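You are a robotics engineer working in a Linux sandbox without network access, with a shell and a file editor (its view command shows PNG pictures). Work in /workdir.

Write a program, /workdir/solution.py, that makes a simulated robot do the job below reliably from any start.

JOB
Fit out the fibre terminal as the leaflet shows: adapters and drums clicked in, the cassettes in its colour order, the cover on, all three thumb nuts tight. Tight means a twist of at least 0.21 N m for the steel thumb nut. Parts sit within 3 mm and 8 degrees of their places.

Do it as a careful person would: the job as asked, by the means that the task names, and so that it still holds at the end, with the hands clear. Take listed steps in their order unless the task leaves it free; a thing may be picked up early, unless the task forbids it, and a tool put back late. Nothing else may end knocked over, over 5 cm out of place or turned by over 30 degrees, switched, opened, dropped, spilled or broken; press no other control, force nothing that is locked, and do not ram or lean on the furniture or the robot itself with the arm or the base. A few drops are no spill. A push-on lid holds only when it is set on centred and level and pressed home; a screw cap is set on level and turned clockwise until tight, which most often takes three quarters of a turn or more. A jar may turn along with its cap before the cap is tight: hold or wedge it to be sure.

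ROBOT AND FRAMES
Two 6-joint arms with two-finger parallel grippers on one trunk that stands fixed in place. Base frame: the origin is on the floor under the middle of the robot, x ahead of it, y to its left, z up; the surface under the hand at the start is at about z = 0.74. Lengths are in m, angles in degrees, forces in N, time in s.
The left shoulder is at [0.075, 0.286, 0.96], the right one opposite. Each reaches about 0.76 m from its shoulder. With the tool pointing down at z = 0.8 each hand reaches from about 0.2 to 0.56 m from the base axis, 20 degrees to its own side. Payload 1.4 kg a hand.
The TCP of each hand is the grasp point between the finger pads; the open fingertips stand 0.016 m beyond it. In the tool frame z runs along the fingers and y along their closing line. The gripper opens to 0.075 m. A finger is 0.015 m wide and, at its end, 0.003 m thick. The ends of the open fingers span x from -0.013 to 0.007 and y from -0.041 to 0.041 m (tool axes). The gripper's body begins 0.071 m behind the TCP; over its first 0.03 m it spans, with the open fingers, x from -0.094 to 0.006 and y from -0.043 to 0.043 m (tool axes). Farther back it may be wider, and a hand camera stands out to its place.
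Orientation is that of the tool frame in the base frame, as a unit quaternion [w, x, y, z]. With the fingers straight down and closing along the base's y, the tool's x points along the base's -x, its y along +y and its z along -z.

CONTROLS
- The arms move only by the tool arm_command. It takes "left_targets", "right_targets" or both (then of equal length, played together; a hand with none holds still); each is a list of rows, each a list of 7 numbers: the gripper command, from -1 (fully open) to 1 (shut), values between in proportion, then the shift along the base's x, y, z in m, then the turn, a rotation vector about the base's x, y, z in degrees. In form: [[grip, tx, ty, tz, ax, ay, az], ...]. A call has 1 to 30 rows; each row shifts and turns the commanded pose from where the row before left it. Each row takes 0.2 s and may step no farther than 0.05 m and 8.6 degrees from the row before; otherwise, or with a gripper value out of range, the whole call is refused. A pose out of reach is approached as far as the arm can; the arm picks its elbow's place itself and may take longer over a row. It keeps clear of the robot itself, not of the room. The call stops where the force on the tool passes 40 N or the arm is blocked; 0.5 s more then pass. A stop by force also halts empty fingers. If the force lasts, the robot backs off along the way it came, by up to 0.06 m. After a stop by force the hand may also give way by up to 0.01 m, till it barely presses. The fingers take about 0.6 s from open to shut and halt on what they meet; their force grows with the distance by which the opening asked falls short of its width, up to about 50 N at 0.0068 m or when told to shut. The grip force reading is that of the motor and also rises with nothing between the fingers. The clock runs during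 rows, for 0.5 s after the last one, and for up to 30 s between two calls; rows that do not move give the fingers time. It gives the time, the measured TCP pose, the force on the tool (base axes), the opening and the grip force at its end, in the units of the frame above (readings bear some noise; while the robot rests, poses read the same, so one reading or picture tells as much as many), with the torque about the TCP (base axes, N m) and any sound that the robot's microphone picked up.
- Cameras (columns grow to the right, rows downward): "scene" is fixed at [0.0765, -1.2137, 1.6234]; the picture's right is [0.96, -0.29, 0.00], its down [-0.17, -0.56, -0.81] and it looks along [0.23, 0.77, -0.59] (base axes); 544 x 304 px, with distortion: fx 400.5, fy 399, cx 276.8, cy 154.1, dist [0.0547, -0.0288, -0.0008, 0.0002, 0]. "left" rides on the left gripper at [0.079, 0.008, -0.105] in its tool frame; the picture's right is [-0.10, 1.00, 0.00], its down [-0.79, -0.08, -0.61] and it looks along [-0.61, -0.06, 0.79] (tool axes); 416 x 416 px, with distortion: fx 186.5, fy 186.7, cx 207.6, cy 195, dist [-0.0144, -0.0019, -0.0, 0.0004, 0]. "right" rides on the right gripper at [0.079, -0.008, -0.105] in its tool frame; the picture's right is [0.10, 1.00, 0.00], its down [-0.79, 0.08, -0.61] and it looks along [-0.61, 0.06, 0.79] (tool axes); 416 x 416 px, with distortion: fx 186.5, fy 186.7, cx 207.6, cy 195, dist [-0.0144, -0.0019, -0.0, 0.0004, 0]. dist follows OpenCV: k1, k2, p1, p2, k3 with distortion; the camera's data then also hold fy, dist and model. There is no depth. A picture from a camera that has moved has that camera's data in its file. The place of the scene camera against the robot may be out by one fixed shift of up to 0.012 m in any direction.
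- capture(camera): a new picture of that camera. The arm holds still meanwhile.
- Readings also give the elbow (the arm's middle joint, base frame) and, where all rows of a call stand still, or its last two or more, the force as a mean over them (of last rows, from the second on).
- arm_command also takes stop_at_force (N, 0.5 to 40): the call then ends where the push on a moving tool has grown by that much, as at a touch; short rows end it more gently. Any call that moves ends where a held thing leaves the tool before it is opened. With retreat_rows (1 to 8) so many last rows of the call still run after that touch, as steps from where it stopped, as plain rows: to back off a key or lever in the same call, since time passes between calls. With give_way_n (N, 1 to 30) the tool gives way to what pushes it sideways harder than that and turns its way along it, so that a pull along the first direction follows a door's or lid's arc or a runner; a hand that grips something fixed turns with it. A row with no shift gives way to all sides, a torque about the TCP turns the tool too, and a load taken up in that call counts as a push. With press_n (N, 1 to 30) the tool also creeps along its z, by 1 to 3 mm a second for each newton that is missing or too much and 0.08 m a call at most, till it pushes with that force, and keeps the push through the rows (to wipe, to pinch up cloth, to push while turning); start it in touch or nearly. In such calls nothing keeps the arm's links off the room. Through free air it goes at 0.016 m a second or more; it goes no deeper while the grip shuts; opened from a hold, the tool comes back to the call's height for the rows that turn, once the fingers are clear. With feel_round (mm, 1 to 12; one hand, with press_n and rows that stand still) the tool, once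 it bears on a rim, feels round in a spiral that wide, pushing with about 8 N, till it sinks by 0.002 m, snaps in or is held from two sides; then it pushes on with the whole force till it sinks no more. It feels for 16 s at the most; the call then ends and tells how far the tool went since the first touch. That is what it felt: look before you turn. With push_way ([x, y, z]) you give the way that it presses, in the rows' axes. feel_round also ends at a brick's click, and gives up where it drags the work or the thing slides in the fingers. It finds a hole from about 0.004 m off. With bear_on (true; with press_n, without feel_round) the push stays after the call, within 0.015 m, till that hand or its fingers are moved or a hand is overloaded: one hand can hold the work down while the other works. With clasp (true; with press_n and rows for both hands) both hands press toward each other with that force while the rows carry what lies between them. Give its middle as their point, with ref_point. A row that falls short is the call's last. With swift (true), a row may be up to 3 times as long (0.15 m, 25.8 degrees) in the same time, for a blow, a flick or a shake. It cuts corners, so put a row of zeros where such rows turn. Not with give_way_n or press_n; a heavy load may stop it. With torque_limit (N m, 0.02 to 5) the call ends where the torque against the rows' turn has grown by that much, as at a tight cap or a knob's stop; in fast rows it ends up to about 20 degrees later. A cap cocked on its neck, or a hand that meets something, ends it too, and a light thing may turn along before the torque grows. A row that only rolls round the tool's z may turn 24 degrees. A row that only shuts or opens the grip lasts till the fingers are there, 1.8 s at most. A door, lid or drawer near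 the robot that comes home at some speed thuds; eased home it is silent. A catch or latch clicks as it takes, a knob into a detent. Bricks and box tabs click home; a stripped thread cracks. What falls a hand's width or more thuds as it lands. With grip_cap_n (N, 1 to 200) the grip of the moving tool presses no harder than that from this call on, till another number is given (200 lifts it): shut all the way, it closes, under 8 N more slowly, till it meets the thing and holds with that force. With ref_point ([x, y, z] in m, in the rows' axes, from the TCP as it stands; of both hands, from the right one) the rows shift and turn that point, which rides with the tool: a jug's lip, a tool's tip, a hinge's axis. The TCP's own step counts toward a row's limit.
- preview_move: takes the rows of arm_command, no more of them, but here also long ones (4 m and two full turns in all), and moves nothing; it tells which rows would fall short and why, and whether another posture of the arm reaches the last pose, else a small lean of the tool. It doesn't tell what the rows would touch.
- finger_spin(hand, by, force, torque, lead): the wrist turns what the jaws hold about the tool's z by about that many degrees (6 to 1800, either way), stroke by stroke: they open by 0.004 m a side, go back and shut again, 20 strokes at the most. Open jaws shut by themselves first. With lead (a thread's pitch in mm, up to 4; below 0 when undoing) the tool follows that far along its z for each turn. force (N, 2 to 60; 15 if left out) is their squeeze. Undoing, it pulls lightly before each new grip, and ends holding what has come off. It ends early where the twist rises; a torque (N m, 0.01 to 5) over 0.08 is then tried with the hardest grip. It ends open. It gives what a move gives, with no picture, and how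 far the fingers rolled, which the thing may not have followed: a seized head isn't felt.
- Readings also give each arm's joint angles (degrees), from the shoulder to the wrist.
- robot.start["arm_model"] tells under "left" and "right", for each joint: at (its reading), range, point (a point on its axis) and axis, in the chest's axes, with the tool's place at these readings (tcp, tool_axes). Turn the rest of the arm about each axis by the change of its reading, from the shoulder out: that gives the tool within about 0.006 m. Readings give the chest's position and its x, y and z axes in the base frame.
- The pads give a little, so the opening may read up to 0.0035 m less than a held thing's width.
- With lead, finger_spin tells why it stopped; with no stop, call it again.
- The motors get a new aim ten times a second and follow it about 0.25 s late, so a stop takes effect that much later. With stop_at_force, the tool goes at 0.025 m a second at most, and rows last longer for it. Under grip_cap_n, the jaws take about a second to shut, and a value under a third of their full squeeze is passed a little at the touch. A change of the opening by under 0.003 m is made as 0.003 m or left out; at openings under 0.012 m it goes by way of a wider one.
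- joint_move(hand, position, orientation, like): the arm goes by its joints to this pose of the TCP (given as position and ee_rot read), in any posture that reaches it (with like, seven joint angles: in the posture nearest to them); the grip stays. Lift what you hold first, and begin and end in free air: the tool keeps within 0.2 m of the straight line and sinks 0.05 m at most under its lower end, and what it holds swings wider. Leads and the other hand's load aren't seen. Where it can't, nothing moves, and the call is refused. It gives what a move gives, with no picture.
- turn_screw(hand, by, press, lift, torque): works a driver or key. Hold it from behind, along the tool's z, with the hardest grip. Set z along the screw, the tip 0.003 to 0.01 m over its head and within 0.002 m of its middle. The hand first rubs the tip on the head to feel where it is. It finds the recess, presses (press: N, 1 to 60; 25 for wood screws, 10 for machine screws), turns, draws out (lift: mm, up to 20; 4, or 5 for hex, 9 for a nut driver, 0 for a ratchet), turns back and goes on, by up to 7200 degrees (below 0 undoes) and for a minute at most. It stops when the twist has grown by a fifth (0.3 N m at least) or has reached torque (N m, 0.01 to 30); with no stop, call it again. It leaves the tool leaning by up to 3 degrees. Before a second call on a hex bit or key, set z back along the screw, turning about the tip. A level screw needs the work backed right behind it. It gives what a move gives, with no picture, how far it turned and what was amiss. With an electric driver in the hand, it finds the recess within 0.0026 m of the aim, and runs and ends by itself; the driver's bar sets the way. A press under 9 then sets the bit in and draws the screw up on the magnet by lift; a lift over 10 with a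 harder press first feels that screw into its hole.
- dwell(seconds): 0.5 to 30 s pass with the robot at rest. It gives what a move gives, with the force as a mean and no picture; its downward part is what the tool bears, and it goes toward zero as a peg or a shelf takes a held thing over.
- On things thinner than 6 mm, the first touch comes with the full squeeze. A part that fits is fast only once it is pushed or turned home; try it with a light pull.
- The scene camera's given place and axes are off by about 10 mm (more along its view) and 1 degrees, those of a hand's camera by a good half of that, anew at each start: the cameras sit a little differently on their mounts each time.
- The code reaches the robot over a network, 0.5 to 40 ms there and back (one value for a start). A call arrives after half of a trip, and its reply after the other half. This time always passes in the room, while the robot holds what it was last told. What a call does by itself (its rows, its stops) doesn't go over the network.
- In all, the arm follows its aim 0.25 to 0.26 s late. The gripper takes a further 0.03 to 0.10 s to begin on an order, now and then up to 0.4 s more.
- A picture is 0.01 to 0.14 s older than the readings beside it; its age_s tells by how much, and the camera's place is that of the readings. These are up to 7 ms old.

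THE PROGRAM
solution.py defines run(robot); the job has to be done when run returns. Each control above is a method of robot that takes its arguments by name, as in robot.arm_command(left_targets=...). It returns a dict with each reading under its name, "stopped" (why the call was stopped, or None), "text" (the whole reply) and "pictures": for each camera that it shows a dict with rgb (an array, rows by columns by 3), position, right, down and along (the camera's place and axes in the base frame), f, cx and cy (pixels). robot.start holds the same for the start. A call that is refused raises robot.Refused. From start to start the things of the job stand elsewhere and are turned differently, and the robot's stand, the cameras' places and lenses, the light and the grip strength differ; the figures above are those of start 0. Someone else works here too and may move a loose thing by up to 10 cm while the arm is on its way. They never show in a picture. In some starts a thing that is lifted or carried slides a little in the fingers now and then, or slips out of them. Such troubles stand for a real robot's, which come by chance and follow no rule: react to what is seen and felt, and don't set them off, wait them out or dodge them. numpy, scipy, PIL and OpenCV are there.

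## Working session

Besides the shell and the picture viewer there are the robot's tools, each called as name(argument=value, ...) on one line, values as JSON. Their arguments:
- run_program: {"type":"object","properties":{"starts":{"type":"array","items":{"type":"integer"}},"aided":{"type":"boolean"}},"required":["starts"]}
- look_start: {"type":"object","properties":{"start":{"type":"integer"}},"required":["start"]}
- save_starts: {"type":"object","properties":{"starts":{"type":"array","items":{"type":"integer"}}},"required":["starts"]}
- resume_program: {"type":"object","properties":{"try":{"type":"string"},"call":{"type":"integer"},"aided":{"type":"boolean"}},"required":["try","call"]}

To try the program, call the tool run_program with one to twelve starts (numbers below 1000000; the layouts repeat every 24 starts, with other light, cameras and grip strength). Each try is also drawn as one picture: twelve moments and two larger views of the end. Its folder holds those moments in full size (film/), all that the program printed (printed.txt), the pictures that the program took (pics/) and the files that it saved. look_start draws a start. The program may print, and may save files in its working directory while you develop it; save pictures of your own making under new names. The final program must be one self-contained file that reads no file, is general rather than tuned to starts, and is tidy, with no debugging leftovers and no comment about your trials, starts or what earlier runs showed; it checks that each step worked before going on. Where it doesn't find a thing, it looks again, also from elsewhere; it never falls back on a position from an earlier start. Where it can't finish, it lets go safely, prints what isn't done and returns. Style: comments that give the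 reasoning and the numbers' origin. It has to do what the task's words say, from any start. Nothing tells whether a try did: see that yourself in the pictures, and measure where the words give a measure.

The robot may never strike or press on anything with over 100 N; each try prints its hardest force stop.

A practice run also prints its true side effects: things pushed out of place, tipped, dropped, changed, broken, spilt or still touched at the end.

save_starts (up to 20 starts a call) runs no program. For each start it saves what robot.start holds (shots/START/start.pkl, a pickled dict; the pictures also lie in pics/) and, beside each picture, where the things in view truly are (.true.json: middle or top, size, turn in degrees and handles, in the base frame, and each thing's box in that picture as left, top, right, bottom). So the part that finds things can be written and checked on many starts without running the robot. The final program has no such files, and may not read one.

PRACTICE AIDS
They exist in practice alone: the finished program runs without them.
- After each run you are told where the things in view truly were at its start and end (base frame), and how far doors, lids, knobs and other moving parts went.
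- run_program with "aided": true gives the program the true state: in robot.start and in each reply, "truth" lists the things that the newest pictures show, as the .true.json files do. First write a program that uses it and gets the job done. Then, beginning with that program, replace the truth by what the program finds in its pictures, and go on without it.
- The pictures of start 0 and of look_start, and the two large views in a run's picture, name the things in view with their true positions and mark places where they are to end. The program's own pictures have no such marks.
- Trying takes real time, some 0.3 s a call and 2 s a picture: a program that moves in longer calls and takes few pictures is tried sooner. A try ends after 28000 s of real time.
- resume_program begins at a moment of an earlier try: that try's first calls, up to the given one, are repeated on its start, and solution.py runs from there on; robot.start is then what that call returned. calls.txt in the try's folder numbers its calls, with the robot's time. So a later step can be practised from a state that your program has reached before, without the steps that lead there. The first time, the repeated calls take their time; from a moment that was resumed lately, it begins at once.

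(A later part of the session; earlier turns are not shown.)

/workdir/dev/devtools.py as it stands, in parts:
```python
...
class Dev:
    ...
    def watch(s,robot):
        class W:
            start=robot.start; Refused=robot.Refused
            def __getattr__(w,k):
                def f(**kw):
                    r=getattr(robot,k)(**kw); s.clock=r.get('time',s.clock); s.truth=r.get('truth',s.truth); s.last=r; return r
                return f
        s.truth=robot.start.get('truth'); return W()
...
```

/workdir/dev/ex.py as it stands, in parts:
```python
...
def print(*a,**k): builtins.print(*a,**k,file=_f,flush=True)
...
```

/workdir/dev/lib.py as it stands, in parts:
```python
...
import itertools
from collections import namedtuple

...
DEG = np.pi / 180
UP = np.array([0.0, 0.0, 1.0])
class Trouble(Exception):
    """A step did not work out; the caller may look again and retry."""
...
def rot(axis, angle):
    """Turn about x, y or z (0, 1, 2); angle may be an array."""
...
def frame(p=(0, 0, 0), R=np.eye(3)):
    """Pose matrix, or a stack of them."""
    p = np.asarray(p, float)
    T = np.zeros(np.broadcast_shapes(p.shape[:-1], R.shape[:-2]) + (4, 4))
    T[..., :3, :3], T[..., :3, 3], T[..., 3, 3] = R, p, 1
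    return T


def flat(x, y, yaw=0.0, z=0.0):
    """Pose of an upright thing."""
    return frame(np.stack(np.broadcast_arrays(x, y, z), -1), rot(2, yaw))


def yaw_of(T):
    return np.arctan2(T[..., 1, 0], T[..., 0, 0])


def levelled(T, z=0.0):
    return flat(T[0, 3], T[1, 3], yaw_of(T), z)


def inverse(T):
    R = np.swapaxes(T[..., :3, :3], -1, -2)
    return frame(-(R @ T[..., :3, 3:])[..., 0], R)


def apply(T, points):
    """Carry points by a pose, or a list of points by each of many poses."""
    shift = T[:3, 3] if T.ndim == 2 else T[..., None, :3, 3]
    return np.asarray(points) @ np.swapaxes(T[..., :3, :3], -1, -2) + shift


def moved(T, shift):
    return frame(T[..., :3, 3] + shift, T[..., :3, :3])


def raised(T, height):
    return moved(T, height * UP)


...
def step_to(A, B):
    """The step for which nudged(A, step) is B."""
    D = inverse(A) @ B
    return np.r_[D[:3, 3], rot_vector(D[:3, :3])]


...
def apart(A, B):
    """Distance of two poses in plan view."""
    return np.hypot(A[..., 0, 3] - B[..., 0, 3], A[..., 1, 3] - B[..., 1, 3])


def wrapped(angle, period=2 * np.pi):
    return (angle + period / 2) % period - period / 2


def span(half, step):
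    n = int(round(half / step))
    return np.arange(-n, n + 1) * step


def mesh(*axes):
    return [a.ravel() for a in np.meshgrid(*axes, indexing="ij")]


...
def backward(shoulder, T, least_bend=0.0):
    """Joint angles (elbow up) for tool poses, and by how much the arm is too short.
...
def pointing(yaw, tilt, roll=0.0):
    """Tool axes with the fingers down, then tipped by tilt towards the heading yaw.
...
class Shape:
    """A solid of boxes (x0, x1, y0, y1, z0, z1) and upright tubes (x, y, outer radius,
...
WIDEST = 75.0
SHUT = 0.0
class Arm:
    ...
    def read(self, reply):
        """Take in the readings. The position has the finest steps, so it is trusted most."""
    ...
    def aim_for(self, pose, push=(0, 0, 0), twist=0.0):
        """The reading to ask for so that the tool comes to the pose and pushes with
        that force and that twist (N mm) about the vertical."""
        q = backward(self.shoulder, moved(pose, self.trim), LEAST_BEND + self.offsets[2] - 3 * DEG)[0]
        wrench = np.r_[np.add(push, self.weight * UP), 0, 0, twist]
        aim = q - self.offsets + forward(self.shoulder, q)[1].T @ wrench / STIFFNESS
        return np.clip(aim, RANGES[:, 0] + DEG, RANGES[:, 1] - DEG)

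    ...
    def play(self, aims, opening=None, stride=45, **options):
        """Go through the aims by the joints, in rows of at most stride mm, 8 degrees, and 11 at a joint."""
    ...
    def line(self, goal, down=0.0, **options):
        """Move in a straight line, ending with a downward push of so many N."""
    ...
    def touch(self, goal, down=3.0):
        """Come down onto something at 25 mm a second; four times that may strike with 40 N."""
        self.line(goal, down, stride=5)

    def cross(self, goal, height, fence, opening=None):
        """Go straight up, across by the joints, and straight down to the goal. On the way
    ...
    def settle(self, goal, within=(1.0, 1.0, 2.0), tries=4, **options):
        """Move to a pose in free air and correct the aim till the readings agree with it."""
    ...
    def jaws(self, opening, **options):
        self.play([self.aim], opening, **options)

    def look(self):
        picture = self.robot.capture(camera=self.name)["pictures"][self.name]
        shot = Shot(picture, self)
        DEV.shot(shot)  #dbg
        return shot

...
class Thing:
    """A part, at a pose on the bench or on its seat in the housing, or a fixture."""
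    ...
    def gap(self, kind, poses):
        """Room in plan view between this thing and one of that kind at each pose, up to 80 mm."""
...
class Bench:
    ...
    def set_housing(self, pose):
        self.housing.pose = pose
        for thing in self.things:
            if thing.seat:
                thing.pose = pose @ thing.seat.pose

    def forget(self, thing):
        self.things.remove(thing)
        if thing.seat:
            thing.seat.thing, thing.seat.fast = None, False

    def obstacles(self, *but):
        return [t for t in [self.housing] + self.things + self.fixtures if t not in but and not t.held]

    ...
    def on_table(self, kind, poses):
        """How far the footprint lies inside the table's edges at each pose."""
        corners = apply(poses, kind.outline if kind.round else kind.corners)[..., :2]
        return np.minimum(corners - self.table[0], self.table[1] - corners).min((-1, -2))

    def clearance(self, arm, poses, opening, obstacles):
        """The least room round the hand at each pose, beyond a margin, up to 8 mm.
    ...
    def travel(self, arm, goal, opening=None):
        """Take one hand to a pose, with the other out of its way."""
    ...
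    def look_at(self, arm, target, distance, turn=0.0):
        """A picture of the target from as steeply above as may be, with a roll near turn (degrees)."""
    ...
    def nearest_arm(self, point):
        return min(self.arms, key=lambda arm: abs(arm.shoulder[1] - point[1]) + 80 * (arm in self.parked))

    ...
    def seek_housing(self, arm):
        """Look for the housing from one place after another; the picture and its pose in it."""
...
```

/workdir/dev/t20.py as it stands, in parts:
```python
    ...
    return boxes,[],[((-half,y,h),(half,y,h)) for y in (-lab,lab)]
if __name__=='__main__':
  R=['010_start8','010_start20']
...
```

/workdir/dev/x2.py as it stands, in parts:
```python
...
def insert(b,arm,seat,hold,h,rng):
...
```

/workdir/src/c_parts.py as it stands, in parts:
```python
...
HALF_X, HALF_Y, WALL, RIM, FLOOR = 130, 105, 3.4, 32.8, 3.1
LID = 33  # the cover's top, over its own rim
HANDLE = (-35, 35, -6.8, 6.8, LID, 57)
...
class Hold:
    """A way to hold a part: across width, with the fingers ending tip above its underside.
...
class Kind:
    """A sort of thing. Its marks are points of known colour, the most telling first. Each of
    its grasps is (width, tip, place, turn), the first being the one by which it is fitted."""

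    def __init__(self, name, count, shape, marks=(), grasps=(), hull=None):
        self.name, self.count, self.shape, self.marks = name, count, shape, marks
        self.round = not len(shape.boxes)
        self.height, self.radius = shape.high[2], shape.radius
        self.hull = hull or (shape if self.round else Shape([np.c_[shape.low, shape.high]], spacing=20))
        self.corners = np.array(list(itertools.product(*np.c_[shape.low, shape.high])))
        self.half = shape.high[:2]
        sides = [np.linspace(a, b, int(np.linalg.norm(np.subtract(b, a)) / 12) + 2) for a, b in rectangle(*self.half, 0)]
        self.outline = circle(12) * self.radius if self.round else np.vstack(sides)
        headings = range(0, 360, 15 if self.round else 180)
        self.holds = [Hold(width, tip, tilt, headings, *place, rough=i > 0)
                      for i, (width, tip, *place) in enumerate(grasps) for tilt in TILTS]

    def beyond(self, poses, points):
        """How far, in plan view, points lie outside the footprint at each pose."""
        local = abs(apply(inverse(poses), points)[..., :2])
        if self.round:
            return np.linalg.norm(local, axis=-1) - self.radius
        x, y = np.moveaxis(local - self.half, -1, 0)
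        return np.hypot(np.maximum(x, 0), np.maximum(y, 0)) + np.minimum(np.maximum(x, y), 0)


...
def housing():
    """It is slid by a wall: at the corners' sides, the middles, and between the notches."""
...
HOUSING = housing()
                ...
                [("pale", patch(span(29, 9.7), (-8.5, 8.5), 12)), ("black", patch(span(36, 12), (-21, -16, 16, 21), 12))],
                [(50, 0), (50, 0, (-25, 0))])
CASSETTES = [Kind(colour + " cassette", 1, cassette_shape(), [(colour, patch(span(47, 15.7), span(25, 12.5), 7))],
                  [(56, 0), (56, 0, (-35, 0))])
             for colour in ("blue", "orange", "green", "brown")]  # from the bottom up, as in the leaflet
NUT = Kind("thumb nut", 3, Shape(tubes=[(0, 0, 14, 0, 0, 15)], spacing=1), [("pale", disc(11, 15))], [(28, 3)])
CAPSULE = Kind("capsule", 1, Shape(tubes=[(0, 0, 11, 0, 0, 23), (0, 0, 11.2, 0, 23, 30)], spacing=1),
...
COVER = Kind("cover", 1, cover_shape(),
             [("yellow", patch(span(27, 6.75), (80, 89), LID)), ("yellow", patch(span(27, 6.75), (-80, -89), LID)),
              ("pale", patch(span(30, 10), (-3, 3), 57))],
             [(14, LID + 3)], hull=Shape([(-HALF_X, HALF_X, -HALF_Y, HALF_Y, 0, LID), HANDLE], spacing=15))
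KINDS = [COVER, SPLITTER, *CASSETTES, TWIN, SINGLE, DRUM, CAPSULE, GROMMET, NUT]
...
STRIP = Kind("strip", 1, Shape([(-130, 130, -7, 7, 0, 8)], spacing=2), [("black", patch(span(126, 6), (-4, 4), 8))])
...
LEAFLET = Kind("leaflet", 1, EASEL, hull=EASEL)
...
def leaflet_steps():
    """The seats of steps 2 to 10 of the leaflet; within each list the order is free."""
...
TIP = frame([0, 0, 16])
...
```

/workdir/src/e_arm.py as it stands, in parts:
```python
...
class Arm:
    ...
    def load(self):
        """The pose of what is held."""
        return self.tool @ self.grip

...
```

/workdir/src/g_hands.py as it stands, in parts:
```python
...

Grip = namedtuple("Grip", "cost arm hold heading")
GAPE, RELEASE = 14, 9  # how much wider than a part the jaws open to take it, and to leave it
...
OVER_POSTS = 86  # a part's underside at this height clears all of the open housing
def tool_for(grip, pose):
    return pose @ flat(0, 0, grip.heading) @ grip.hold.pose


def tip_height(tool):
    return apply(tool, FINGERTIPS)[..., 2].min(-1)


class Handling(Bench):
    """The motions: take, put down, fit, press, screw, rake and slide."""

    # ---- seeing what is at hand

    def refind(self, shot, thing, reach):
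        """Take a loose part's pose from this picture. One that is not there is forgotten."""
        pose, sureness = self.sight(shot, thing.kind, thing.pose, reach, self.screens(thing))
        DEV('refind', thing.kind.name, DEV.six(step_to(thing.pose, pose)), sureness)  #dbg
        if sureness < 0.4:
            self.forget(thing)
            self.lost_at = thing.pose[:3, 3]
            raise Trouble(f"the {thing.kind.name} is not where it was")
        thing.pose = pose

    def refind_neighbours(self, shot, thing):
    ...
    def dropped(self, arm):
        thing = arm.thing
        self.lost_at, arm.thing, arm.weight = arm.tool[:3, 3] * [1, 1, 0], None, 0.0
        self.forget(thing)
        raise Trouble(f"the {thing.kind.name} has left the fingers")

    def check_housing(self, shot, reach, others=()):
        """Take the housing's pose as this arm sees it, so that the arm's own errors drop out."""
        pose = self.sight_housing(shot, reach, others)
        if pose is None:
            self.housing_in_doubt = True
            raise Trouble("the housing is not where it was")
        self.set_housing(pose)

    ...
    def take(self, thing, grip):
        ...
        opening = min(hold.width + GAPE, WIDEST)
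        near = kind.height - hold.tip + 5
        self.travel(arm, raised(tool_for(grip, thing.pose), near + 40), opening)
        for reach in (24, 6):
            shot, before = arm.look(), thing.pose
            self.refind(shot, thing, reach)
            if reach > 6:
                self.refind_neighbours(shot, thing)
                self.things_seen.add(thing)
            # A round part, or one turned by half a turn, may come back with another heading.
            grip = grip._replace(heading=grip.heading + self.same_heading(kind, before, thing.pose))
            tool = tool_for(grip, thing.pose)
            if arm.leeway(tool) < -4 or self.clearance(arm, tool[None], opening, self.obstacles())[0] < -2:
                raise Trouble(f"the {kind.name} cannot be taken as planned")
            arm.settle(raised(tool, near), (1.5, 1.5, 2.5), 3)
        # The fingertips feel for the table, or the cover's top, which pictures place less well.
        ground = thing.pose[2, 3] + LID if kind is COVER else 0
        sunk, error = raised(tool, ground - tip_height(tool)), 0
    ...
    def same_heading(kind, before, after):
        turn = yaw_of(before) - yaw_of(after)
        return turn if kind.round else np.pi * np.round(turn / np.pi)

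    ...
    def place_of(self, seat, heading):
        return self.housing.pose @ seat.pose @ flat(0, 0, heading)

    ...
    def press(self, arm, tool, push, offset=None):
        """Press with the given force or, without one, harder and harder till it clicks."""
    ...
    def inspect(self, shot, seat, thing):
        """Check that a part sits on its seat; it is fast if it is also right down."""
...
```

```bash
cd /workdir; export OMP_NUM_THREADS=1 OPENBLAS_NUM_THREADS=1; cat >> src/g_hands.py <<'E'

    def poke(self, seat, arm, tool):
        """Press a part home with the shut fingertips; tool is in the axes of the housing."""
        thing = seat.thing
        self.travel(arm, raised(self.housing.pose @ tool, OVER_POSTS - tip_height(tool)), 30)
        self.check_housing(arm.look(), 15)
        arm.settle(raised(self.housing.pose @ tool, 25), (2, 2, 3), 2)
        self.check_housing(arm.look(), 5)
        arm.settle(raised(self.housing.pose @ tool, 10), opening=SHUT)
        arm.touch(self.housing.pose @ tool)
        clicked = self.press(arm, self.housing.pose @ tool, seat.push)
        arm.line(raised(arm.goal, 40), opening=60)
        self.inspect(arm.look(), seat, thing)
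        return clicked

    # ---- thumb nuts

    def screw(self, seat, grip):
        """Run a nut down by strokes of the whole hand about the stud, and tighten it."""
        arm, hold, thing = grip.arm, grip.hold, grip.arm.thing
        place = self.place_of(seat, 0)
        axis = frame([*arm.load[:2, 3], place[2, 3]], place[:3, :3])
        # The stroke runs clockwise over the headings that are in reach and clear.
        headings = grip.heading + span(105, 7.5)[::-1] * DEG
        tools = axis @ flat(0, 0, headings) @ hold.pose
        bad = (arm.leeway(tools) < 0) | (self.clearance(arm, tools, hold.width + GAPE, self.obstacles()) < -0.5)
        middle = len(headings) // 2
        bad[middle] = False
        runs = np.cumsum(bad)
        headings = headings[(runs == runs[middle]) & ~bad]
        DEV('stroke', headings[[0, -1]] / DEG, grip.heading / DEG, hold.tilt)  #dbg

        def turn(headings, pose, down=0.0, twist=0.0, **options):
            tools = axis @ flat(0, 0, headings) @ pose
            arm.goal = tools[-1]
            arm.play([arm.aim_for(tool, -down * UP, -twist) for tool in tools], **options)

        DEV.nut(self, seat, grip, axis, headings, turn)  #dbg

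    # ---- sliding things on the table

    def rake(self, thing, arm, tool, shift):
        """Press the shut fingertips on a part, and draw it along by so much."""
        self.travel(arm, raised(tool, 45), 50)
        point = apply(inverse(thing.pose), apply(tool, TIP[:3, 3]))
        before = thing.pose
        self.refind(arm.look(), thing, 24)
        after = thing.pose @ flat(0, 0, self.same_heading(thing.kind, before, thing.pose))
        tool = moved(tool, apply(after, point) - apply(before, point))
        arm.settle(raised(tool, 14), (2, 2, 3), 3, opening=SHUT)
        down = 7 if thing.kind is COVER else 3
        arm.touch(raised(tool, -1), down)
        length = np.linalg.norm(shift)
        tools = [moved(tool, shift * share - UP) for share in np.linspace(0, 1, int(length / 8) + 2)]
        arm.goal = tools[-1]
        # The table rubs with about half the load.
        arm.play([arm.aim_for(pose, down * (0.5 * shift / length - UP)) for pose in tools])
        DEV('raked', thing.kind.name, shift, DEV.six(step_to(arm.goal, arm.tool)))  #dbg
        arm.goal = arm.tool
        arm.line(raised(arm.goal, 45))
        self.forget(thing)
        self.lost_at = thing.pose[:3, 3] + shift

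    def slide(self, grip, path):
        """Take the housing by a wall and slide it through these poses."""
        arm = grip.arm
        self.travel(arm, raised(tool_for(grip, self.housing.pose), OVER_POSTS - 16), grip.hold.width + 20)
        for reach, height in ((15, 26), (5, 0)):
            self.check_housing(arm.look(), reach)
            if apart(self.housing.pose, path[0]) > 20:
                raise Trouble("the housing has moved")
            arm.settle(raised(tool_for(grip, self.housing.pose), height), (2, 2, 2), 3)
        arm.jaws(SHUT, grip_cap_n=200)
        held = inverse(self.housing.pose) @ arm.tool
        if arm.opening < grip.hold.width + 4:
            feet, aims = HOUSING.corners[::2], []
            for a, b in zip(path, path[1:]):
                # Friction at the four corners, 4.5 N in all, is made up for in advance.
                ways = apply(b, feet) - apply(a, feet)
                forces = 4.5 / 4 * ways / (np.linalg.norm(ways, axis=1, keepdims=True) + 1)
                for pose in (between(a, b, share) for share in (1 / 3, 2 / 3, 1)):
                    tool = raised(pose, self.housing.pose[2, 3]) @ held
                    twist = np.cross(apply(pose, feet) - tool[:3, 3], forces)[:, 2].sum()
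                    aims.append(arm.aim_for(tool, forces.sum(0), twist))
            try:
                arm.play(aims)
            finally:
                self.set_housing(levelled(arm.tool @ inverse(held)))
            DEV('slid', DEV.xyw(path[0]), DEV.xyw(path[-1]), DEV.xyw(self.housing.pose), arm.opening, arm.wrench)  #dbg
            arm.goal = arm.tool
            arm.line(arm.goal)
        arm.jaws(grip.hold.width + 20)
        arm.line(raised(arm.goal, OVER_POSTS - 16))
        self.check_housing(arm.look(), 25)
        self.set_housing(levelled(self.housing.pose))
E
python - <<'E'
p='src/g_hands.py'; s=open(p).read()
s=s.replace('Grip = namedtuple("Grip", "cost arm hold heading")','Grip = namedtuple("Grip", "cost arm hold heading blockers")')
s=s.replace("                self.things_seen.add(thing)\n","")
s=s.replace('''    """The motions: take, put down, fit, press, screw, rake and slide."""
''','''    """The motions: take, put down, fit, press, screw, rake and slide."""

    def __init__(self, robot):
        super().__init__(robot)
        self.lost_at = None  # where a part that is missing was last
        self.housing_in_doubt = False
''')
open(p,'w').write(s)
E
cat > src/h_plan.py <<'E'


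# ---------------------------------------------------------------- planning
#
# Ways to do a thing are compared by cost. One unit is about what ten degrees of
# tilt, 10 mm less leeway or 1.5 mm less room add to the risk.

STAGING, CLEARING = 5.0, 6.0  # costs of putting a part down on the way, and of moving another aside


def effort(arm, hold, tools, spare=0.0):
    """Cost of these tool poses for the arm alone; infinite with less than spare leeway."""
    leeway = np.minimum(arm.leeway(tools), arm.leeway(raised(tools, 45)) + 12) - spare
    cost = abs(hold.tilt - 8) / 10 + 1.5 * hold.rough + np.maximum(20 - leeway, 0) / 10
    return np.where(leeway > 0, cost, np.inf)


def crowding(room):
    return np.where(room > 0, 0.7 * np.maximum(4 - room, 0), np.inf)


def over_stroke(costs):
    """A nut needs strokes of 60 degrees about a heading, and is sooner done with 120."""
    def worst(steps):
        return np.max([np.roll(costs, i, -1) for i in range(-steps, steps + 1)], 0)

    return np.minimum(worst(2) + 1.5, worst(4))


def fitting_holds(kind):
    return [hold for hold in kind.holds if not hold.rough and hold.tilt <= (16 if kind is NUT else 35)]


class Job(Handling):
    """Decides, again after every action, what brings the leaflet's next step nearer."""

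    def __init__(self, robot):
        super().__init__(robot)
        self.steps = leaflet_steps()
        self.pokes = Counter()

    def open_steps(self):
        steps = [[seat for seat in step if not seat.fast] for step in self.steps]
        return [step for step in steps if step]

    # ---- grips

    def rated(self, arm, hold, tools, opening, costs, *own):
        """These costs with those of the hand's surroundings, and the loose things in its way."""
        costs, good, blockers = costs.copy(), np.flatnonzero(np.isfinite(costs)), defaultdict(list)
        movable = [thing for thing in self.loose if thing not in own]
        room = self.clearance(arm, tools[good], opening, self.obstacles(*movable))
        good, room = good[room > 0], room[room > 0]
        costs[np.setdiff1d(np.arange(len(costs)), good)] = np.inf
        for thing in movable:
            if len(good) and apart(tools[good], thing.pose).min() < thing.kind.radius + 150:
                free = self.clearance(arm, tools[good], opening, [thing])
                room = np.where(free > 0, np.minimum(room, free), room)
                for i in good[free <= 0]:
                    blockers[i].append(thing)
                    costs[i] += CLEARING
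        costs[good] += crowding(room)
        return costs, blockers

    def grips(self, holds, pose, gape, *own, strokes=False):
        """The best grip for each arm and hold on a part at this pose, the cheapest first."""
        found = []
        for arm, hold in itertools.product(self.arms, holds):
            tools = pose @ hold.poses
            costs, blockers = self.rated(arm, hold, tools, min(hold.width + gape, WIDEST), effort(arm, hold, tools), *own)
            costs = over_stroke(costs) if strokes else costs
            costs = costs + abs(backward(arm.shoulder, tools)[0][:, 5]) / (120 * DEG)
            i = costs.argmin()
            if np.isfinite(costs[i]):
                found.append(Grip(costs[i], arm, hold, hold.headings[i], blockers[i]))
        return sorted(found, key=lambda grip: grip.cost)

    def picks(self, thing):
        return self.grips(thing.kind.holds, thing.pose, GAPE, thing)

    def fits(self, seat):
        return self.grips(fitting_holds(seat.kind), self.place_of(seat, 0), RELEASE, strokes=seat.kind is NUT)

    # ---- moving parts about

    def free_spots(self, thing, keep_clear=()):
        """Poses on the table with room for a part, and a cost for being tight or far."""
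        kind = thing.kind
        yaws = [0] if kind.round else np.arange(0, 180, 22.5) * DEG
        spots = flat(*mesh(np.arange(self.table[0][0] + 30, 640, 25), span(620, 25), yaws))
        spots = spots[self.on_table(kind, spots) > (-20 if kind is COVER else 15)]
        room = np.full(len(spots), 80.0)
        for other in self.obstacles(thing) + list(keep_clear):
            room = np.minimum(room, other.gap(kind, spots))
            spots, room = spots[room > 14], room[room > 14]
        return spots, np.maximum(45 - room, 0) / 12 + apart(spots, thing.pose) / 400

    def best_spot(self, thing, picks, fits, keep_clear=()):
        """The cheapest (cost, pick, pose) to put a part down so that one of the fits can follow.
        Failing that, any good hold should be able to, as near as may be to the fitting arm."""
        spots, costs = self.free_spots(thing, keep_clear)

        def least(arm, hold):
            return effort(arm, hold, spots[:, None] @ hold.poses, spare=8).min(1)

        later = np.min([least(arm, hold) for arm in self.arms for hold in fitting_holds(thing.kind)], 0)
        if fits:
            later += 2 * STAGING + apart(spots, frame(fits[0].arm.shoulder)) / 100
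            later = np.min([later] + [least(fit.arm, fit.hold) + fit.cost for fit in fits], 0)
        options = []
        for pick in picks[:6]:
            totals = pick.cost + costs + later + least(pick.arm, pick.hold)
            for i in np.argsort(totals)[:12]:
                tools = spots[i] @ pick.hold.poses
                rated, blockers = self.rated(pick.arm, pick.hold, tools, pick.hold.width + GAPE,
                                             effort(pick.arm, pick.hold, tools, spare=8), thing)
                rated[list(blockers)] = np.inf
                if np.isfinite(totals[i] + rated.min()):
                    options.append((totals[i], pick, spots[i] @ flat(0, 0, pick.hold.headings[rated.argmin()])))
                    break
        return min(options, key=lambda option: option[0], default=(np.inf, None, None))

    def best_rake(self, thing):
        """The cheapest (cost, arm, tool, shift, blockers) to draw a part towards an arm."""
        kind, options = thing.kind, []
        for arm in self.arms:
            home = (arm.shoulder - thing.pose[:3, 3]) * [1, 1, 0]
            heading, distance = np.arctan2(-home[1], -home[0]), np.linalg.norm(home)
            points = apply(thing.pose, kind.handles)
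            point = points[np.argmax(points @ home)]
            yaw, tilt, roll = mesh(heading + span(20, 20) * DEG, np.arange(10, 59, 8) * DEG, span(84, 28) * DEG)
            tools = frame(R=pointing(yaw, tilt, roll)) @ inverse(TIP)
            tools = moved(tools, point - np.outer(tip_height(tools), UP))
            for turn, length in itertools.product(span(60, 20) * DEG, (45, 90, 135)):
                shift = rot(2, turn) @ home * length / distance
                gain = min(distance - np.linalg.norm(home - shift), distance - 480)
                swept = self.trail(thing, point, shift)
                hit = [t for t in self.obstacles(thing) if t.gap(kind, swept).min() < min(8, t.gap(kind, swept[:1])[0] - 2)]
                if gain < 15 or not set(hit) <= set(self.loose) or self.on_table(kind, swept).min() < 0:
                    continue
                leeway = np.minimum(arm.leeway(tools), arm.leeway(moved(tools, shift)))
                costs = np.where(leeway > 0, tilt / DEG / 15 + np.maximum(15 - leeway, 0) / 8, np.inf)
                costs[np.argsort(costs)[12:]] = np.inf
                blockers = defaultdict(list)
                for share in (0, 0.5, 1):
                    costs, more = self.rated(arm, None, raised(moved(tools, share * shift), 4), SHUT, costs, hidden=thing)
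                    for i, things in more.items():
                        blockers[i] += things
                i = costs.argmin()
                options.append((costs[i] + CLEARING * len(hit) - gain / 25, arm, tools[i], shift, hit + blockers[i]))
        return min(options, key=lambda option: option[0], default=(np.inf,) * 5)

    @staticmethod
    def trail(thing, point, shift):
        """Poses of a part that is drawn by a point: it trails behind like a cart."""
        poses, count = [thing.pose], int(np.linalg.norm(shift) / 9)
        for _ in range(count):
            lever = (point - poses[-1][:3, 3]) * [1, 1, 0]
            turn = np.cross(lever, shift / count)[2] / (lever @ lever + 0.6 * thing.kind.radius ** 2)
            poses.append(frame(point + shift / count) @ flat(0, 0, turn) @ frame(-point) @ poses[-1])
            point = point + shift / count
        return np.array(poses)

    def transfer(self, thing, fits=(), keep_clear=(), waiting=()):
        """One action towards having the part at a better place. Those waiting for that
        are not moved for it in turn."""
        waiting = {thing, *waiting}
        picks = [pick for pick in self.picks(thing) if not waiting & set(pick.blockers)]
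        cost, pick, spot = self.best_spot(thing, picks, fits, keep_clear) if picks else (np.inf, None, None)
        if pick and not pick.blockers:
            DEV('PLAN stage', thing.kind.name, pick.arm.name, pick.hold.tilt, DEV.xyw(thing.pose), '->', DEV.xyw(spot), cost)  #dbg
            self.take(thing, pick)
            return self.put(pick.arm, spot)
        cost, arm, tool, shift, blockers = self.best_rake(thing)
        if np.isfinite(cost) and not blockers and thing.pose[2, 3] < 2:
            DEV('PLAN rake', thing.kind.name, arm.name, DEV.xyw(thing.pose), shift, DEV.xyw(tool)[4], cost)  #dbg
            return self.rake(thing, arm, tool, shift)
        blockers = pick.blockers if pick else [t for t in blockers if t not in waiting] if np.isfinite(cost) else []
        if blockers:
            way = [Thing(thing.kind, moved(thing.pose, share * (0 if pick else shift))) for share in (0, 0.5, 1)]
            return self.transfer(blockers[0], (), [*keep_clear, *way], waiting)
        if self.housing.gap(thing.kind, thing.pose[None])[0] > 79:
            raise Trouble(f"the {thing.kind.name} is out of reach")
        self.relocate(away_from=thing)

    # ---- moving the housing

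    def seat_costs(self, seat, poses):
        """Cost of fitting a seat with the housing at each pose, with leeway to spare."""
        seats = list(itertools.takewhile(lambda other: other is not seat, itertools.chain(*self.steps)))
        around_it = [Thing(HOUSING, np.eye(4))] + [Thing(other.kind, other.pose) for other in seats]
        best = np.full(len(poses), np.inf)
        for arm, hold in itertools.product(self.arms, fitting_holds(seat.kind)):
            tools = seat.pose @ hold.poses
            crowded = crowding(self.clearance(arm, tools, hold.width + RELEASE, around_it) - 0.3)
            near = np.flatnonzero(apart(poses @ seat.pose, frame(arm.shoulder)) < 540 + 3.5 * hold.tilt)
            for part in np.array_split(near, len(near) // 500 + 1):
                costs = np.full((len(part), len(tools)), np.inf)
                usable = np.isfinite(crowded)
                costs[:, usable] = effort(arm, hold, poses[part, None] @ tools[usable], spare=10) + crowded[usable]
                best[part] = np.minimum(best[part], (over_stroke(costs) if seat.kind is NUT else costs).min(1))
        return best

    def housing_paths(self):
        """Cheapest ways (mm) to slide the housing to the poses of a grid about its own."""
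        x, y, yaw = *self.housing.pose[:2, 3], yaw_of(self.housing.pose)
        xs, ys, yaws = x + span(200, 16), y + span(340, 20), yaw + np.arange(36) * 10 * DEG
        poses = flat(*np.meshgrid(xs, ys, yaws, indexing="ij"))
        toll = np.where(self.on_table(HOUSING, poses) > -15, 1.0, np.inf)
        for thing in self.fixtures + self.loose:
            now = thing.gap(HOUSING, self.housing.pose[None])[0]
            # The footprint repeats after half a turn.
            room = np.stack([thing.gap(HOUSING, row[:, :18].reshape(-1, 4, 4)).reshape(-1, 18) for row in poses])
            room = np.tile(room, 2)
            price = np.inf if thing in self.fixtures else 25 if thing.kind is COVER else 6
            toll += np.where(room < min(8, now - 1), price, np.maximum(20 - room, 0) / 30)
        index = np.arange(toll.size).reshape(toll.shape)
        padded = np.pad(np.pad(index, ((1, 1), (1, 1), (0, 0)), "edge"), ((0, 0), (0, 0), (1, 1)), "wrap")
        links = []
        for i, j, k in itertools.product(range(3), repeat=3):
            to = padded[i:i + len(xs), j:j + len(ys), k:k + len(yaws)]
            cost = np.linalg.norm(np.multiply([i - 1, j - 1, k - 1], [16, 20, 26])) * toll.ravel()[to]
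            good = np.isfinite(cost + toll) & (to != index)
            links.append(np.c_[cost[good], index[good], to[good]])
        cost, a, b = np.vstack(links).T
        start = index[len(xs) // 2, len(ys) // 2, 0]
        lengths, before = csgraph.dijkstra(csr_matrix((cost, (a, b)), (toll.size,) * 2), indices=start, return_predecessors=True)
        return poses.reshape(-1, 4, 4), lengths, before

    def choose_place(self, poses, lengths, away_from):
        """The pose for the housing that serves the most of the steps to come, soonest."""
        nodes = np.argsort(lengths)[:min(np.isfinite(lengths).sum(), 7000)]
        if away_from:
            now = self.housing.gap(away_from.kind, away_from.pose[None])[0]
            nodes = nodes[away_from.gap(HOUSING, poses[nodes]) > min(now + 40, 79)]
        steps = self.open_steps()
        if len(steps) > 1 and steps[-2][0].kind is COVER:  # with the cover on, the walls cannot be held
            steps[-2:] = [steps[-2] + steps[-1]]
        scores, alive = lengths[nodes] / 80 + 6 + len(steps), np.arange(len(nodes))
        for n, step in enumerate(steps):
            costs = np.array([self.seat_costs(seat, poses[nodes[alive]]) for seat in step])
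            served = np.isfinite(costs).all(0)
            if n == 0 and not away_from:
                scores[alive] += np.where(served, 0, np.where(np.isfinite(costs).any(0), 10, np.inf))
            alive = alive[served]
            scores[alive] += np.minimum(costs[:, served].mean(0) / 4, 1.4) - 1.5
        scores[alive] -= 6
        if not np.isfinite(scores).any():
            raise Trouble("there is no better place for the housing")
        DEV('PLAN place', DEV.xyw(self.housing.pose), '->', DEV.xyw(poses[nodes[scores.argmin()]]), lengths[nodes[scores.argmin()]], 'all' * (scores.argmin() in alive), len(nodes))  #dbg
        return nodes[scores.argmin()]

    def relocate(self, away_from=None):
        """Slide the housing to a better place, clearing the way and changing grips as needed."""
        poses, lengths, before = self.housing_paths()
        node = self.choose_place(poses, lengths, away_from)
        path = [node]
        while before[path[0]] >= 0:
            path.insert(0, before[path[0]])
        path = poses[path]
        lane = [Thing(HOUSING, pose) for pose in path[::2]] + [Thing(HOUSING, path[-1])]
        for _ in range(16):
            misses = np.linalg.norm(apply(path, HOUSING.corners) - apply(self.housing.pose, HOUSING.corners), axis=-1).max(1)
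            path = path[misses.argmin():]
            if len(path) == 1 and misses.min() < 12:
                return
            ahead = np.array([self.housing.pose, *path[min(1, len(path) - 1):]])
            self.complete_stock()
            hit = [t for t in self.loose if t.gap(HOUSING, ahead).min() < min(5, t.gap(HOUSING, ahead[:1])[0] - 2)]
            if not hit:
                grip, count = self.best_slide(ahead)
                hit = grip.blockers
            if hit:
                self.transfer(hit[0], keep_clear=lane, waiting=[self.housing])
            else:
                DEV('PLAN slide', grip.arm.name, grip.hold.tilt, count, len(ahead))  #dbg
                self.slide(grip, ahead[:count])

    def best_slide(self, path):
        """The grip on the housing that serves best along the path, and for how many of its poses."""
        covered = any(thing.seat and thing.kind is COVER for thing in self.things)
        options = []
        for arm, hold in itertools.product(self.arms, BY_HANDLE if covered else HOUSING.holds):
            for heading, pose in zip(hold.headings, hold.poses):
                tools = path @ pose
                inside = [t for t in self.obstacles() if t.seat or t is self.housing]
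                room = self.clearance(arm, tools[:1], hold.width + 20, inside)
                costs = effort(arm, hold, tools, spare=8) + crowding(room)
                count = int(np.isfinite(costs).cumprod().sum())
                if count > 1:
                    costs, blockers = self.rated(arm, hold, tools[:count], hold.width + 20, costs[:count], hidden=inside)
                    count = int(np.isfinite(costs).cumprod().sum())
                    count = min([i for i in blockers if i > 1] + [count])
                if count > 1:
                    # A pull or push through the middle turns the housing least against the pads.
                    way = (path[count - 1] - path[0])[:2, 3]
                    lever = (tools[0] - path[0])[:2, 3]
                    skew = abs(lever[0] * way[1] - lever[1] * way[0]) / (np.linalg.norm(way) + 40)
                    cost = costs[:count].mean() + skew / 50 + 8 * (1 - count / len(path))
                    options.append((Grip(cost, arm, hold, heading, blockers[0] + blockers[1]), count))
        if not options:
            raise Trouble("the housing cannot be held")
        return min(options, key=lambda option: option[0].cost)

    # ---- the job

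    def complete_stock(self):
        """Look for missing parts: where one was lost, then over the whole table."""
        def missing():
            return [kind for kind in KINDS if sum(thing.kind is kind for thing in self.things) < kind.count]

        if self.housing_in_doubt:
            self.seek_housing(self.nearest_arm(self.housing.pose[:3, 3]))
            self.housing_in_doubt = False
        if self.lost_at is not None:
            place, self.lost_at = self.lost_at, None
            arm = self.nearest_arm(place)
            for turn in (0, 60, -60):
                if missing():
                    self.take_stock([self.look_at(arm, place, 260, turn)])
        while missing() and self.surveys < self.surveys_due:
            self.take_stock(self.survey())

    def advance(self, seats):
        """One action for these seats, which may be fitted in any order."""
        for seat in seats:
            if seat.thing:
                return self.secure(seat)
        self.complete_stock()
        options, stray = [], []
        picks = {thing: self.picks(thing) for thing in self.loose if any(seat.kind is thing.kind for seat in seats)}
        if not picks:
            self.surveys_due += 1
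            raise Trouble(f"the {seats[0].kind.name} is not to be seen")
        for order, seat in enumerate(seats):
            fits = self.fits(seat)
            if seat.kind is COVER and not all(self.fits(nut) for nut in self.steps[-1]):
                continue
            for thing in picks:
                if thing.kind is seat.kind and fits:
                    stray.append((not picks[thing], fits[0].cost, thing, fits))
                    options += [(pick.cost + fit.cost + 0.3 * order, thing, pick, seat, fit, fits)
                                for pick, fit in itertools.product(picks[thing], fits)
                                if pick.arm is fit.arm and pick.hold is fit.hold]
        if not stray:
            return self.relocate()
        if not options:
            return self.transfer(*min(stray, key=lambda option: option[:2])[2:])
        cost, thing, pick, seat, fit, fits = min(options, key=lambda option: option[0])
        blockers = [t for t in pick.blockers + fit.blockers if t is not thing]
        if blockers or cost > picks[thing][0].cost + fits[0].cost + STAGING + 3:
            if picks[thing][0].blockers or fits[0].blockers:
                return self.transfer(blockers[0], keep_clear=[self.housing], waiting=[thing])
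            return self.transfer(thing, fits)
        DEV('PLAN fit', seat.name, pick.arm.name, pick.hold.tilt, pick.cost, fit.cost)  #dbg
        self.take(thing, pick)
        self.fit(seat, fit)

    def secure(self, seat):
        """Press home a part that is on its seat but has not clicked or is not right down."""
        self.pokes[seat] += 1
        options = []
        for arm in self.arms:
            yaw, tilt = mesh(np.arange(0, 360, 15) * DEG, np.array([0, 8, 16, 24]) * DEG)
            tools = frame(R=pointing(yaw, tilt)) @ inverse(TIP)
            tools = seat.pose @ moved(tools, seat.kind.button - np.outer(tip_height(tools), UP))
            world = self.housing.pose @ tools
            costs = np.where(arm.leeway(world) > 0, tilt / DEG / 10 + np.maximum(20 - arm.leeway(world), 0) / 10, np.inf)
            costs = self.rated(arm, None, raised(world, 3), SHUT, costs, hidden=seat.thing)[0]
            options.append((costs.min(), arm, tools[costs.argmin()]))
        cost, arm, tool = min(options, key=lambda option: option[0])
        if not np.isfinite(cost):
            return self.relocate()
        clicked = self.poke(seat, arm, tool)
        # A part that is right down and has borne the hardest push twice cannot click any more.
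        seat.fast = seat.fast and (clicked or self.pokes[seat] > 1)

    def recover(self):
        """Put down whatever is held, and lift the hands."""
        for arm in self.arms:
            if arm.thing:
                if arm.opening < arm.hold.width - 7:
                    self.dropped(arm)
                spot = self.best_spot(arm.thing, [Grip(0, arm, arm.hold, 0, [])], ())[2]
                self.put(arm, arm.thing.pose if spot is None else spot)

    def work(self):
        self.calibrate()
        shots = self.survey()
        self.surveys_due = 2
        self.map_table(shots)
        self.take_stock(shots)
        setbacks, progress = 0, 0
        while self.open_steps() and setbacks < 25:
            try:
                self.recover()
                self.advance(self.open_steps()[0])
            except Trouble as trouble:
                print("Setback:", trouble)
                DEV('TROUBLE', trouble)  #dbg
            done = sum(seat.fast for step in self.steps for seat in step)
            setbacks, progress = (0, done) if done > progress else (setbacks + 1, progress)
        for arm in self.arms:
            self.park(arm)


def run(robot):
    robot = DEV.watch(robot)  #dbg
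    job = Job(robot)
    job.work()
    print("Not done:", [seat.name for step in job.open_steps() for seat in step])
E
python - <<'E'
p='/workdir/src/h_plan.py'; s=open(p).read()
s=s.replace('''    def rated(self, arm, hold, tools, opening, costs, *own):
        """These costs with those of the hand's surroundings, and the loose things in its way."""
        costs, good, blockers = costs.copy(), np.flatnonzero(np.isfinite(costs)), defaultdict(list)
        movable = [thing for thing in self.loose if thing not in own]
        room = self.clearance(arm, tools[good], opening, self.obstacles(*movable))
''','''    def rated(self, arm, tools, opening, costs, own=None, ignored=()):
        """These costs with those of the hand's surroundings, and the loose things in its way."""
        costs, good, blockers = costs.copy(), np.flatnonzero(np.isfinite(costs)), defaultdict(list)
        movable = [thing for thing in self.loose if thing is not own and thing not in ignored]
        room = self.clearance(arm, tools[good], opening, self.obstacles(*movable, *ignored))
''')
s=s.replace("def grips(self, holds, pose, gape, *own, strokes=False):","def grips(self, holds, pose, gape, own=None, strokes=False):")
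s=s.replace("self.rated(arm, hold, tools, min(hold.width + gape, WIDEST), effort(arm, hold, tools), *own)","self.rated(arm, tools, min(hold.width + gape, WIDEST), effort(arm, hold, tools), own)")
s=s.replace('''self.rated(pick.arm, pick.hold, tools, pick.hold.width + GAPE,
                                             effort(pick.arm, pick.hold, tools, spare=8), thing)''','''self.rated(pick.arm, tools, pick.hold.width + GAPE,
                                             effort(pick.arm, pick.hold, tools, spare=8), ignored=[thing])''')
s=s.replace("self.rated(arm, None, raised(moved(tools, share * shift), 4), SHUT, costs, hidden=thing)","self.rated(arm, raised(moved(tools, share * shift), 4), SHUT, costs, ignored=[thing])")
s=s.replace("self.rated(arm, hold, tools[:count], hold.width + 20, costs[:count], hidden=inside)","self.rated(arm, tools[:count], hold.width + 20, costs[:count], ignored=inside)")
s=s.replace("self.rated(arm, None, raised(world, 3), SHUT, costs, hidden=seat.thing)","self.rated(arm, raised(world, 3), SHUT, costs, ignored=[seat.thing])")
open(p,'w').write(s)
p='/workdir/src/a_base.py'; s=open(p).read()
s=s.replace("from collections import namedtuple","from collections import Counter, defaultdict, namedtuple")
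open(p,'w').write(s)
p='/workdir/src/c_parts.py'; s=open(p).read()
s=s.replace('''    its grasps is (width, tip, place, turn), the first being the one by which it is fitted."""

    def __init__(self, name, count, shape, marks=(), grasps=(), hull=None):
''','''    its grasps is (width, tip, place, turn), the first being the one by which it is fitted.
    Shut fingertips press it home at its button, and draw it along by one of its handles."""

    def __init__(self, name, count, shape, marks=(), grasps=(), hull=None, button=None, handles=None):
''')
s=s.replace('''        self.hull = hull or''','''        self.button = np.array(button or (0, 0, self.height))
        self.handles = np.array(handles or [self.button])
        self.hull = hull or''')
s=s.replace('''                [(50, 0), (50, 0, (-25, 0))])''','''                [(50, 0), (50, 0, (-25, 0))], handles=[(-28, 0, 12), (28, 0, 12)])''')
s=s.replace('''                  [(56, 0), (56, 0, (-35, 0))])''','''                  [(56, 0), (56, 0, (-35, 0))], button=(20, 18, 4), handles=[(-29, 0, 4), (29, 0, 4)])''')
s=s.replace('''[(14, LID + 3)], hull=Shape([(-HALF_X, HALF_X, -HALF_Y, HALF_Y, 0, LID), HANDLE], spacing=15))''','''[(14, LID + 3)], hull=Shape([(-HALF_X, HALF_X, -HALF_Y, HALF_Y, 0, LID), HANDLE], spacing=15),
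             handles=[(0, -80, LID), (0, 80, LID), (-90, 0, LID), (90, 0, LID)])
BY_HANDLE = [Hold(14, RIM + LID + 4, tilt, (0, 180)) for tilt in (0, 16, 28)]  # holds on the closed housing''')
open(p,'w').write(s)
E
./build; cat > dev/mock.py <<'E'
from lib import *; import lib,pickle,sys,time,io,glob
ST={}
for f in ('stock_96.pkl','stock_1.pkl'): ST.update(pickle.load(open(f,'rb')))
K={k.name:k for k in KINDS}
class Rb: start=pickle.load(open('/workdir/shots/0/start.pkl','rb'))
class Mock(Job):
    def calibrate(s): pass
    def survey(s): return []
    def map_table(s,_): pass
    def take_stock(s,_): pass
    def complete_stock(s): pass
    def park(s,a): pass
    def take(s,t,g): g.arm.thing=t; g.arm.hold=g.hold; t.held=True; s.note('')
    def note(s,x): s.acts.append(x) if x else 0
    def put(s,arm,pose): t=arm.thing; t.held=False; arm.thing=None; t.pose=pose; s.note('s:'+t.kind.name[:2]+t.kind.name.split()[-1][:3])
    def fit(s,seat,g): t=g.arm.thing; t.held=False; g.arm.thing=None; t.seat=seat; seat.thing=t; seat.fast=True; s.set_housing(s.housing.pose); s.worst=max(s.worst,(round(g.cost,1),seat.name,g.hold.tilt))
    def rake(s,t,arm,tool,shift): t.pose=s.trail(t,apply(tool,TIP[:3,3]),shift)[-1]; s.note('r:'+t.kind.name[:2]+t.kind.name.split()[-1][:3])
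    def slide(s,g,path): s.note(f'H{apart(path[0],path[-1]):.0f}/{wrapped(yaw_of(path[-1])-yaw_of(path[0]))/DEG:.0f}'); s.set_housing(path[-1])
def setup(st):
    d=ST[st]; j=Mock(Rb); j.acts=[]; j.worst=(0,'',0); j.housing.pose=d['H']; j.table=d['table']; j.strip=Thing(STRIP,d['strip']); j.leaflet=Thing(LEAFLET,d['leaflet']); j.fixtures+=[j.strip,j.leaflet]
    j.things=[Thing(K[n],p) for n,p in d['things']]
    EXTRA={14:[('cover',flat(540,-425,-100*DEG))],22:[('cover',flat(530,-480,-88*DEG))],18:[('cover',flat(520,-500,0))],2:[('thumb nut',flat(715,-20))],23:[('capsule',flat(470,-400))]}
    for n,p in EXTRA.get(st,[]):
        if sum(t.kind is K[n] for t in j.things)<K[n].count: j.things.append(Thing(K[n],p))
    return j
if __name__=='__main__':
    v='v' in sys.argv
    for st in [int(a) for a in sys.argv[1:] if a!='v']:
        j=setup(st); DEV.f=None if v else io.StringIO(); t=time.time(); msgs=[]; lib.print=lambda *a: msgs.append(str(a[1]))
        j.work()
        print(st,f'{time.time()-t:.0f}s',' '.join(j.acts)[:260],j.worst,[s.name for s in sum(j.open_steps(),[])][:1],set(msgs) or '',flush=True)
E
cd dev; (python t29.py 96 99 100 101 104 110 111 112 114 115 116 118 > o1.txt &  python t29.py 1 2 3 7 9 12 13 14 17 18 22 23 > o2.txt; wait); cat o1.txt o2.txt | cut -d'[' -f2- | cut -c1-130 | grep -v '^\] \[\]'; python mock.py 96 v
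```

```text
] ['green adapter: d7 yaw0 z10 tilt 0/15']
] ['green adapter: d8 yaw0 z1 tilt 0/18']
] ['green adapter: d5 yaw0 z8 tilt 0/0', 'green adapter: d1 yaw1 z-8 tilt 0/0']
] ['green adapter: d7 yaw1 z9 tilt 0/25']
'thumb nut'] ['thumb nut: d473 yaw0 z0 tilt 0/0']
] ['green adapter: d1 yaw3 z2 tilt 0/15']
'cover'] []
'cover'] []
'cover'] ['green adapter: d5 yaw2 z9 tilt 0/25', 'green adapter: d6 yaw1 z-2 tilt 17/0']
'capsule'] ['grommet: d392 yaw22 z0 tilt 0/0', 'green adapter: d0 yaw1 z0 tilt 0/22']
[0s p-1] PLAN fit adapter 1 right 8 0.27 0.43
[0s p-1] PLAN fit adapter 2 right 8 0.24 0.46
[0s p-1] PLAN fit adapter 3 right 8 0.3 0.49
[0s p-1] PLAN fit adapter 4 right 8 0.35 0.53
[0s p-1] PLAN fit adapter 5 right 8 0.62 0.57
[0s p-1] PLAN stage splitter left 16 [260 306  50   0   0] -> [ 321 -150  -90    0    0] 6.1
[0s p-1] PLAN fit splitter right 8 0.47 0.6
[0s p-1] PLAN fit blue cassette right 22 1.81 1.93
[0s p-1] PLAN stage orange cassette left 35 [596  97  35   0   0] -> [421 100  23   0   0] 12.58
[0s p-1] PLAN fit orange cassette right 22 1.61 3.64
[0s p-1] PLAN stage green cassette left 8 [397 245 -73   0   0] -> [396 125  68   0   0] 5.96
[0s p-1] PLAN fit green cassette right 22 1.53 3.75
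[0s p-1] PLAN stage brown cassette left 8 [526 231 -61   0   0] -> [396 125  68   0   0] 6.11
[0s p-1] PLAN fit brown cassette right 22 1.53 3.87
[0s p-1] PLAN fit stack nut right 16 0.8 4.91
[0s p-1] PLAN fit capsule right 8 0.02 0.2
[0s p-1] PLAN fit left drum left 22 1.43 2.69
[0s p-1] PLAN stage drum left 28 [642 204   0   0   0] -> [371  75   0   0   0] 6.42
[0s p-1] PLAN fit right drum right 8 0.04 1.07
[0s p-1] PLAN fit grommet 1 right 8 0.06 0.4
[0s p-1] PLAN fit grommet 2 right 8 0.59 0.47
[0s p-1] PLAN fit grommet 3 right 8 0.71 0.55
[0s p-1] PLAN fit cover right 8 2.93 0.53
[0s p-1] PLAN fit right cover nut right 8 0.06 2.44
[0s p-1] PLAN fit left cover nut right 16 1.44 4.69
96 8s s:spspl s:orcas s:grcas s:brcas s:drdru (np.float64(4.9), 'stack nut', 16) [] 
```

```bash
cd /workdir/dev; export OMP_NUM_THREADS=1 OPENBLAS_NUM_THREADS=1; sed -i 's/(round(g.cost,1),seat.name/(round(float(g.cost),1),seat.name/' mock.py; (timeout 550 python mock.py 99 100 101 104 110 111 112 114 115 116 > o1.txt 2>&1 & timeout 550 python mock.py 1 2 7 9 12 13 17 23 118 > o2.txt 2>&1; wait); cat o1.txt o2.txt | cut -c1-330
```

```text
/workdir/dev/lib.py:1926: RuntimeWarning: invalid value encountered in multiply
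  cost = np.linalg.norm(np.multiply([i - 1, j - 1, k - 1], [16, 20, 26])) * toll.ravel()[to]
99 18s s:grada s:spspl r:orcas r:blcas s:blcas s:orcas r:brcas H51/0 (6.4, 'splitter', 28) [] 
100 13s s:grcas H51/10 s:orcas (4.8, 'brown cassette', 35) [] 
101 15s H51/50 r:orcas s:orcas r:brcas s:drdru (5.0, 'splitter', 28) [] 
104 6s s:spspl s:thnut H52/-10 s:thnut (6.5, 'splitter', 28) [] 
110 12s H48/0 r:brcas s:brcas s:thnut s:thnut (4.7, 'splitter', 35) [] 
111 9s s:spspl H62/30 s:brcas s:drdru (6.1, 'splitter', 28) [] 
112 12s s:blcas r:orcas s:orcas r:grcas s:grcas s:brcas H26/0 H60/10 s:thnut (5.1, 'stack nut', 16) [] 
114 7s r:brcas s:thnut (5.3, 'brown cassette', 28) [] 
115 11s H48/0 r:orcas s:brcas (3.9, 'grommet 3', -8) [] 
116 13s s:spspl s:blcas s:orcas s:grcas r:brcas s:brcas H62/10 s:thnut (5.6, 'brown cassette', 35) [] 
/workdir/dev/lib.py:1926: RuntimeWarning: invalid value encountered in multiply
  cost = np.linalg.norm(np.multiply([i - 1, j - 1, k - 1], [16, 20, 26])) * toll.ravel()[to]
1 13s s:thnut H51/50 H77/40 s:spspl r:orcas r:brcas s:drdru r:drdru s:drdru s:cocov H26/-60 (5.0, 'right cover nut', 16) [] 
2 12s s:grada H38/0 s:grada r:grcas s:grcas H181/-90 s:cocov s:thnut r:thnut s:thnut (4.8, 'right drum', 35) [] 
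7 10s s:thnut H38/0 s:grada s:thnut H51/-20 s:spspl s:spspl s:spspl s:spspl s:spspl s:spspl s:spspl s:spspl s:spspl s:spspl s:spspl s:spspl s:spspl s:spspl s:spspl s:spspl s:spspl s:spspl s:spspl s:spspl s:spspl s:spspl s:spspl s:spspl (4.7, 'adapter 4', 35) ['splitter'] 
9 8s s:thnut H75/-30 s:grada s:grada s:grada s:grada s:grada s:grada s:grada s:grada s:grada s:grada s:grada s:grada s:grada s:grada s:grada s:grada s:grada s:grada s:grada s:grada s:grada s:grada s:grada s:grada s:grada (3.0, 'adapter 4', 35) ['adapter 5'] 
12 18s H26/0 s:blcas r:orcas s:grcas r:orcas s:orcas s:grcas r:brcas s:brcas H141/80 H26/10 s:cacap s:grgro s:thnut r:cocov s:cocov s:cocov s:cocov s:cocov s:cocov s:cocov s:cocov s:cocov s:cocov s:cocov s:cocov s:cocov s:cocov s:cocov s:cocov s:cocov s:cocov s:cocov (5.6, 'brown cassette', 35) ['cover'] 
13 17s H52/10 r:orcas r:orcas s:orcas H62/90 r:blcas r:brcas s:cacap H161/-30 s:drdru s:grgro s:thnut H75/-30 s:cocov s:thnut (4.8, 'adapter 4', 35) [] 
17 9s s:blcas r:orcas r:grcas r:orcas s:drdru H38/-70 r:drdru s:drdru r:cocov s:thnut (5.8, 'orange cassette', 35) [] 
23 12s s:grada r:cocov s:grgro s:thnut r:cocov s:grgro r:cocov s:cocov H77/-20 s:spspl s:spspl s:spspl s:spspl s:spspl s:spspl s:spspl s:spspl s:spspl s:spspl s:spspl s:spspl s:spspl s:spspl s:spspl s:spspl s:spspl s:spspl s:spspl s:spspl s:spspl s:spspl s:spspl s:sp (2.8, 'adapter 5', 28) ['splitter'] 
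118 8s s:spspl s:blcas r:orcas r:brcas s:brcas s:drdru (7.7, 'orange cassette', 35) [] 
```

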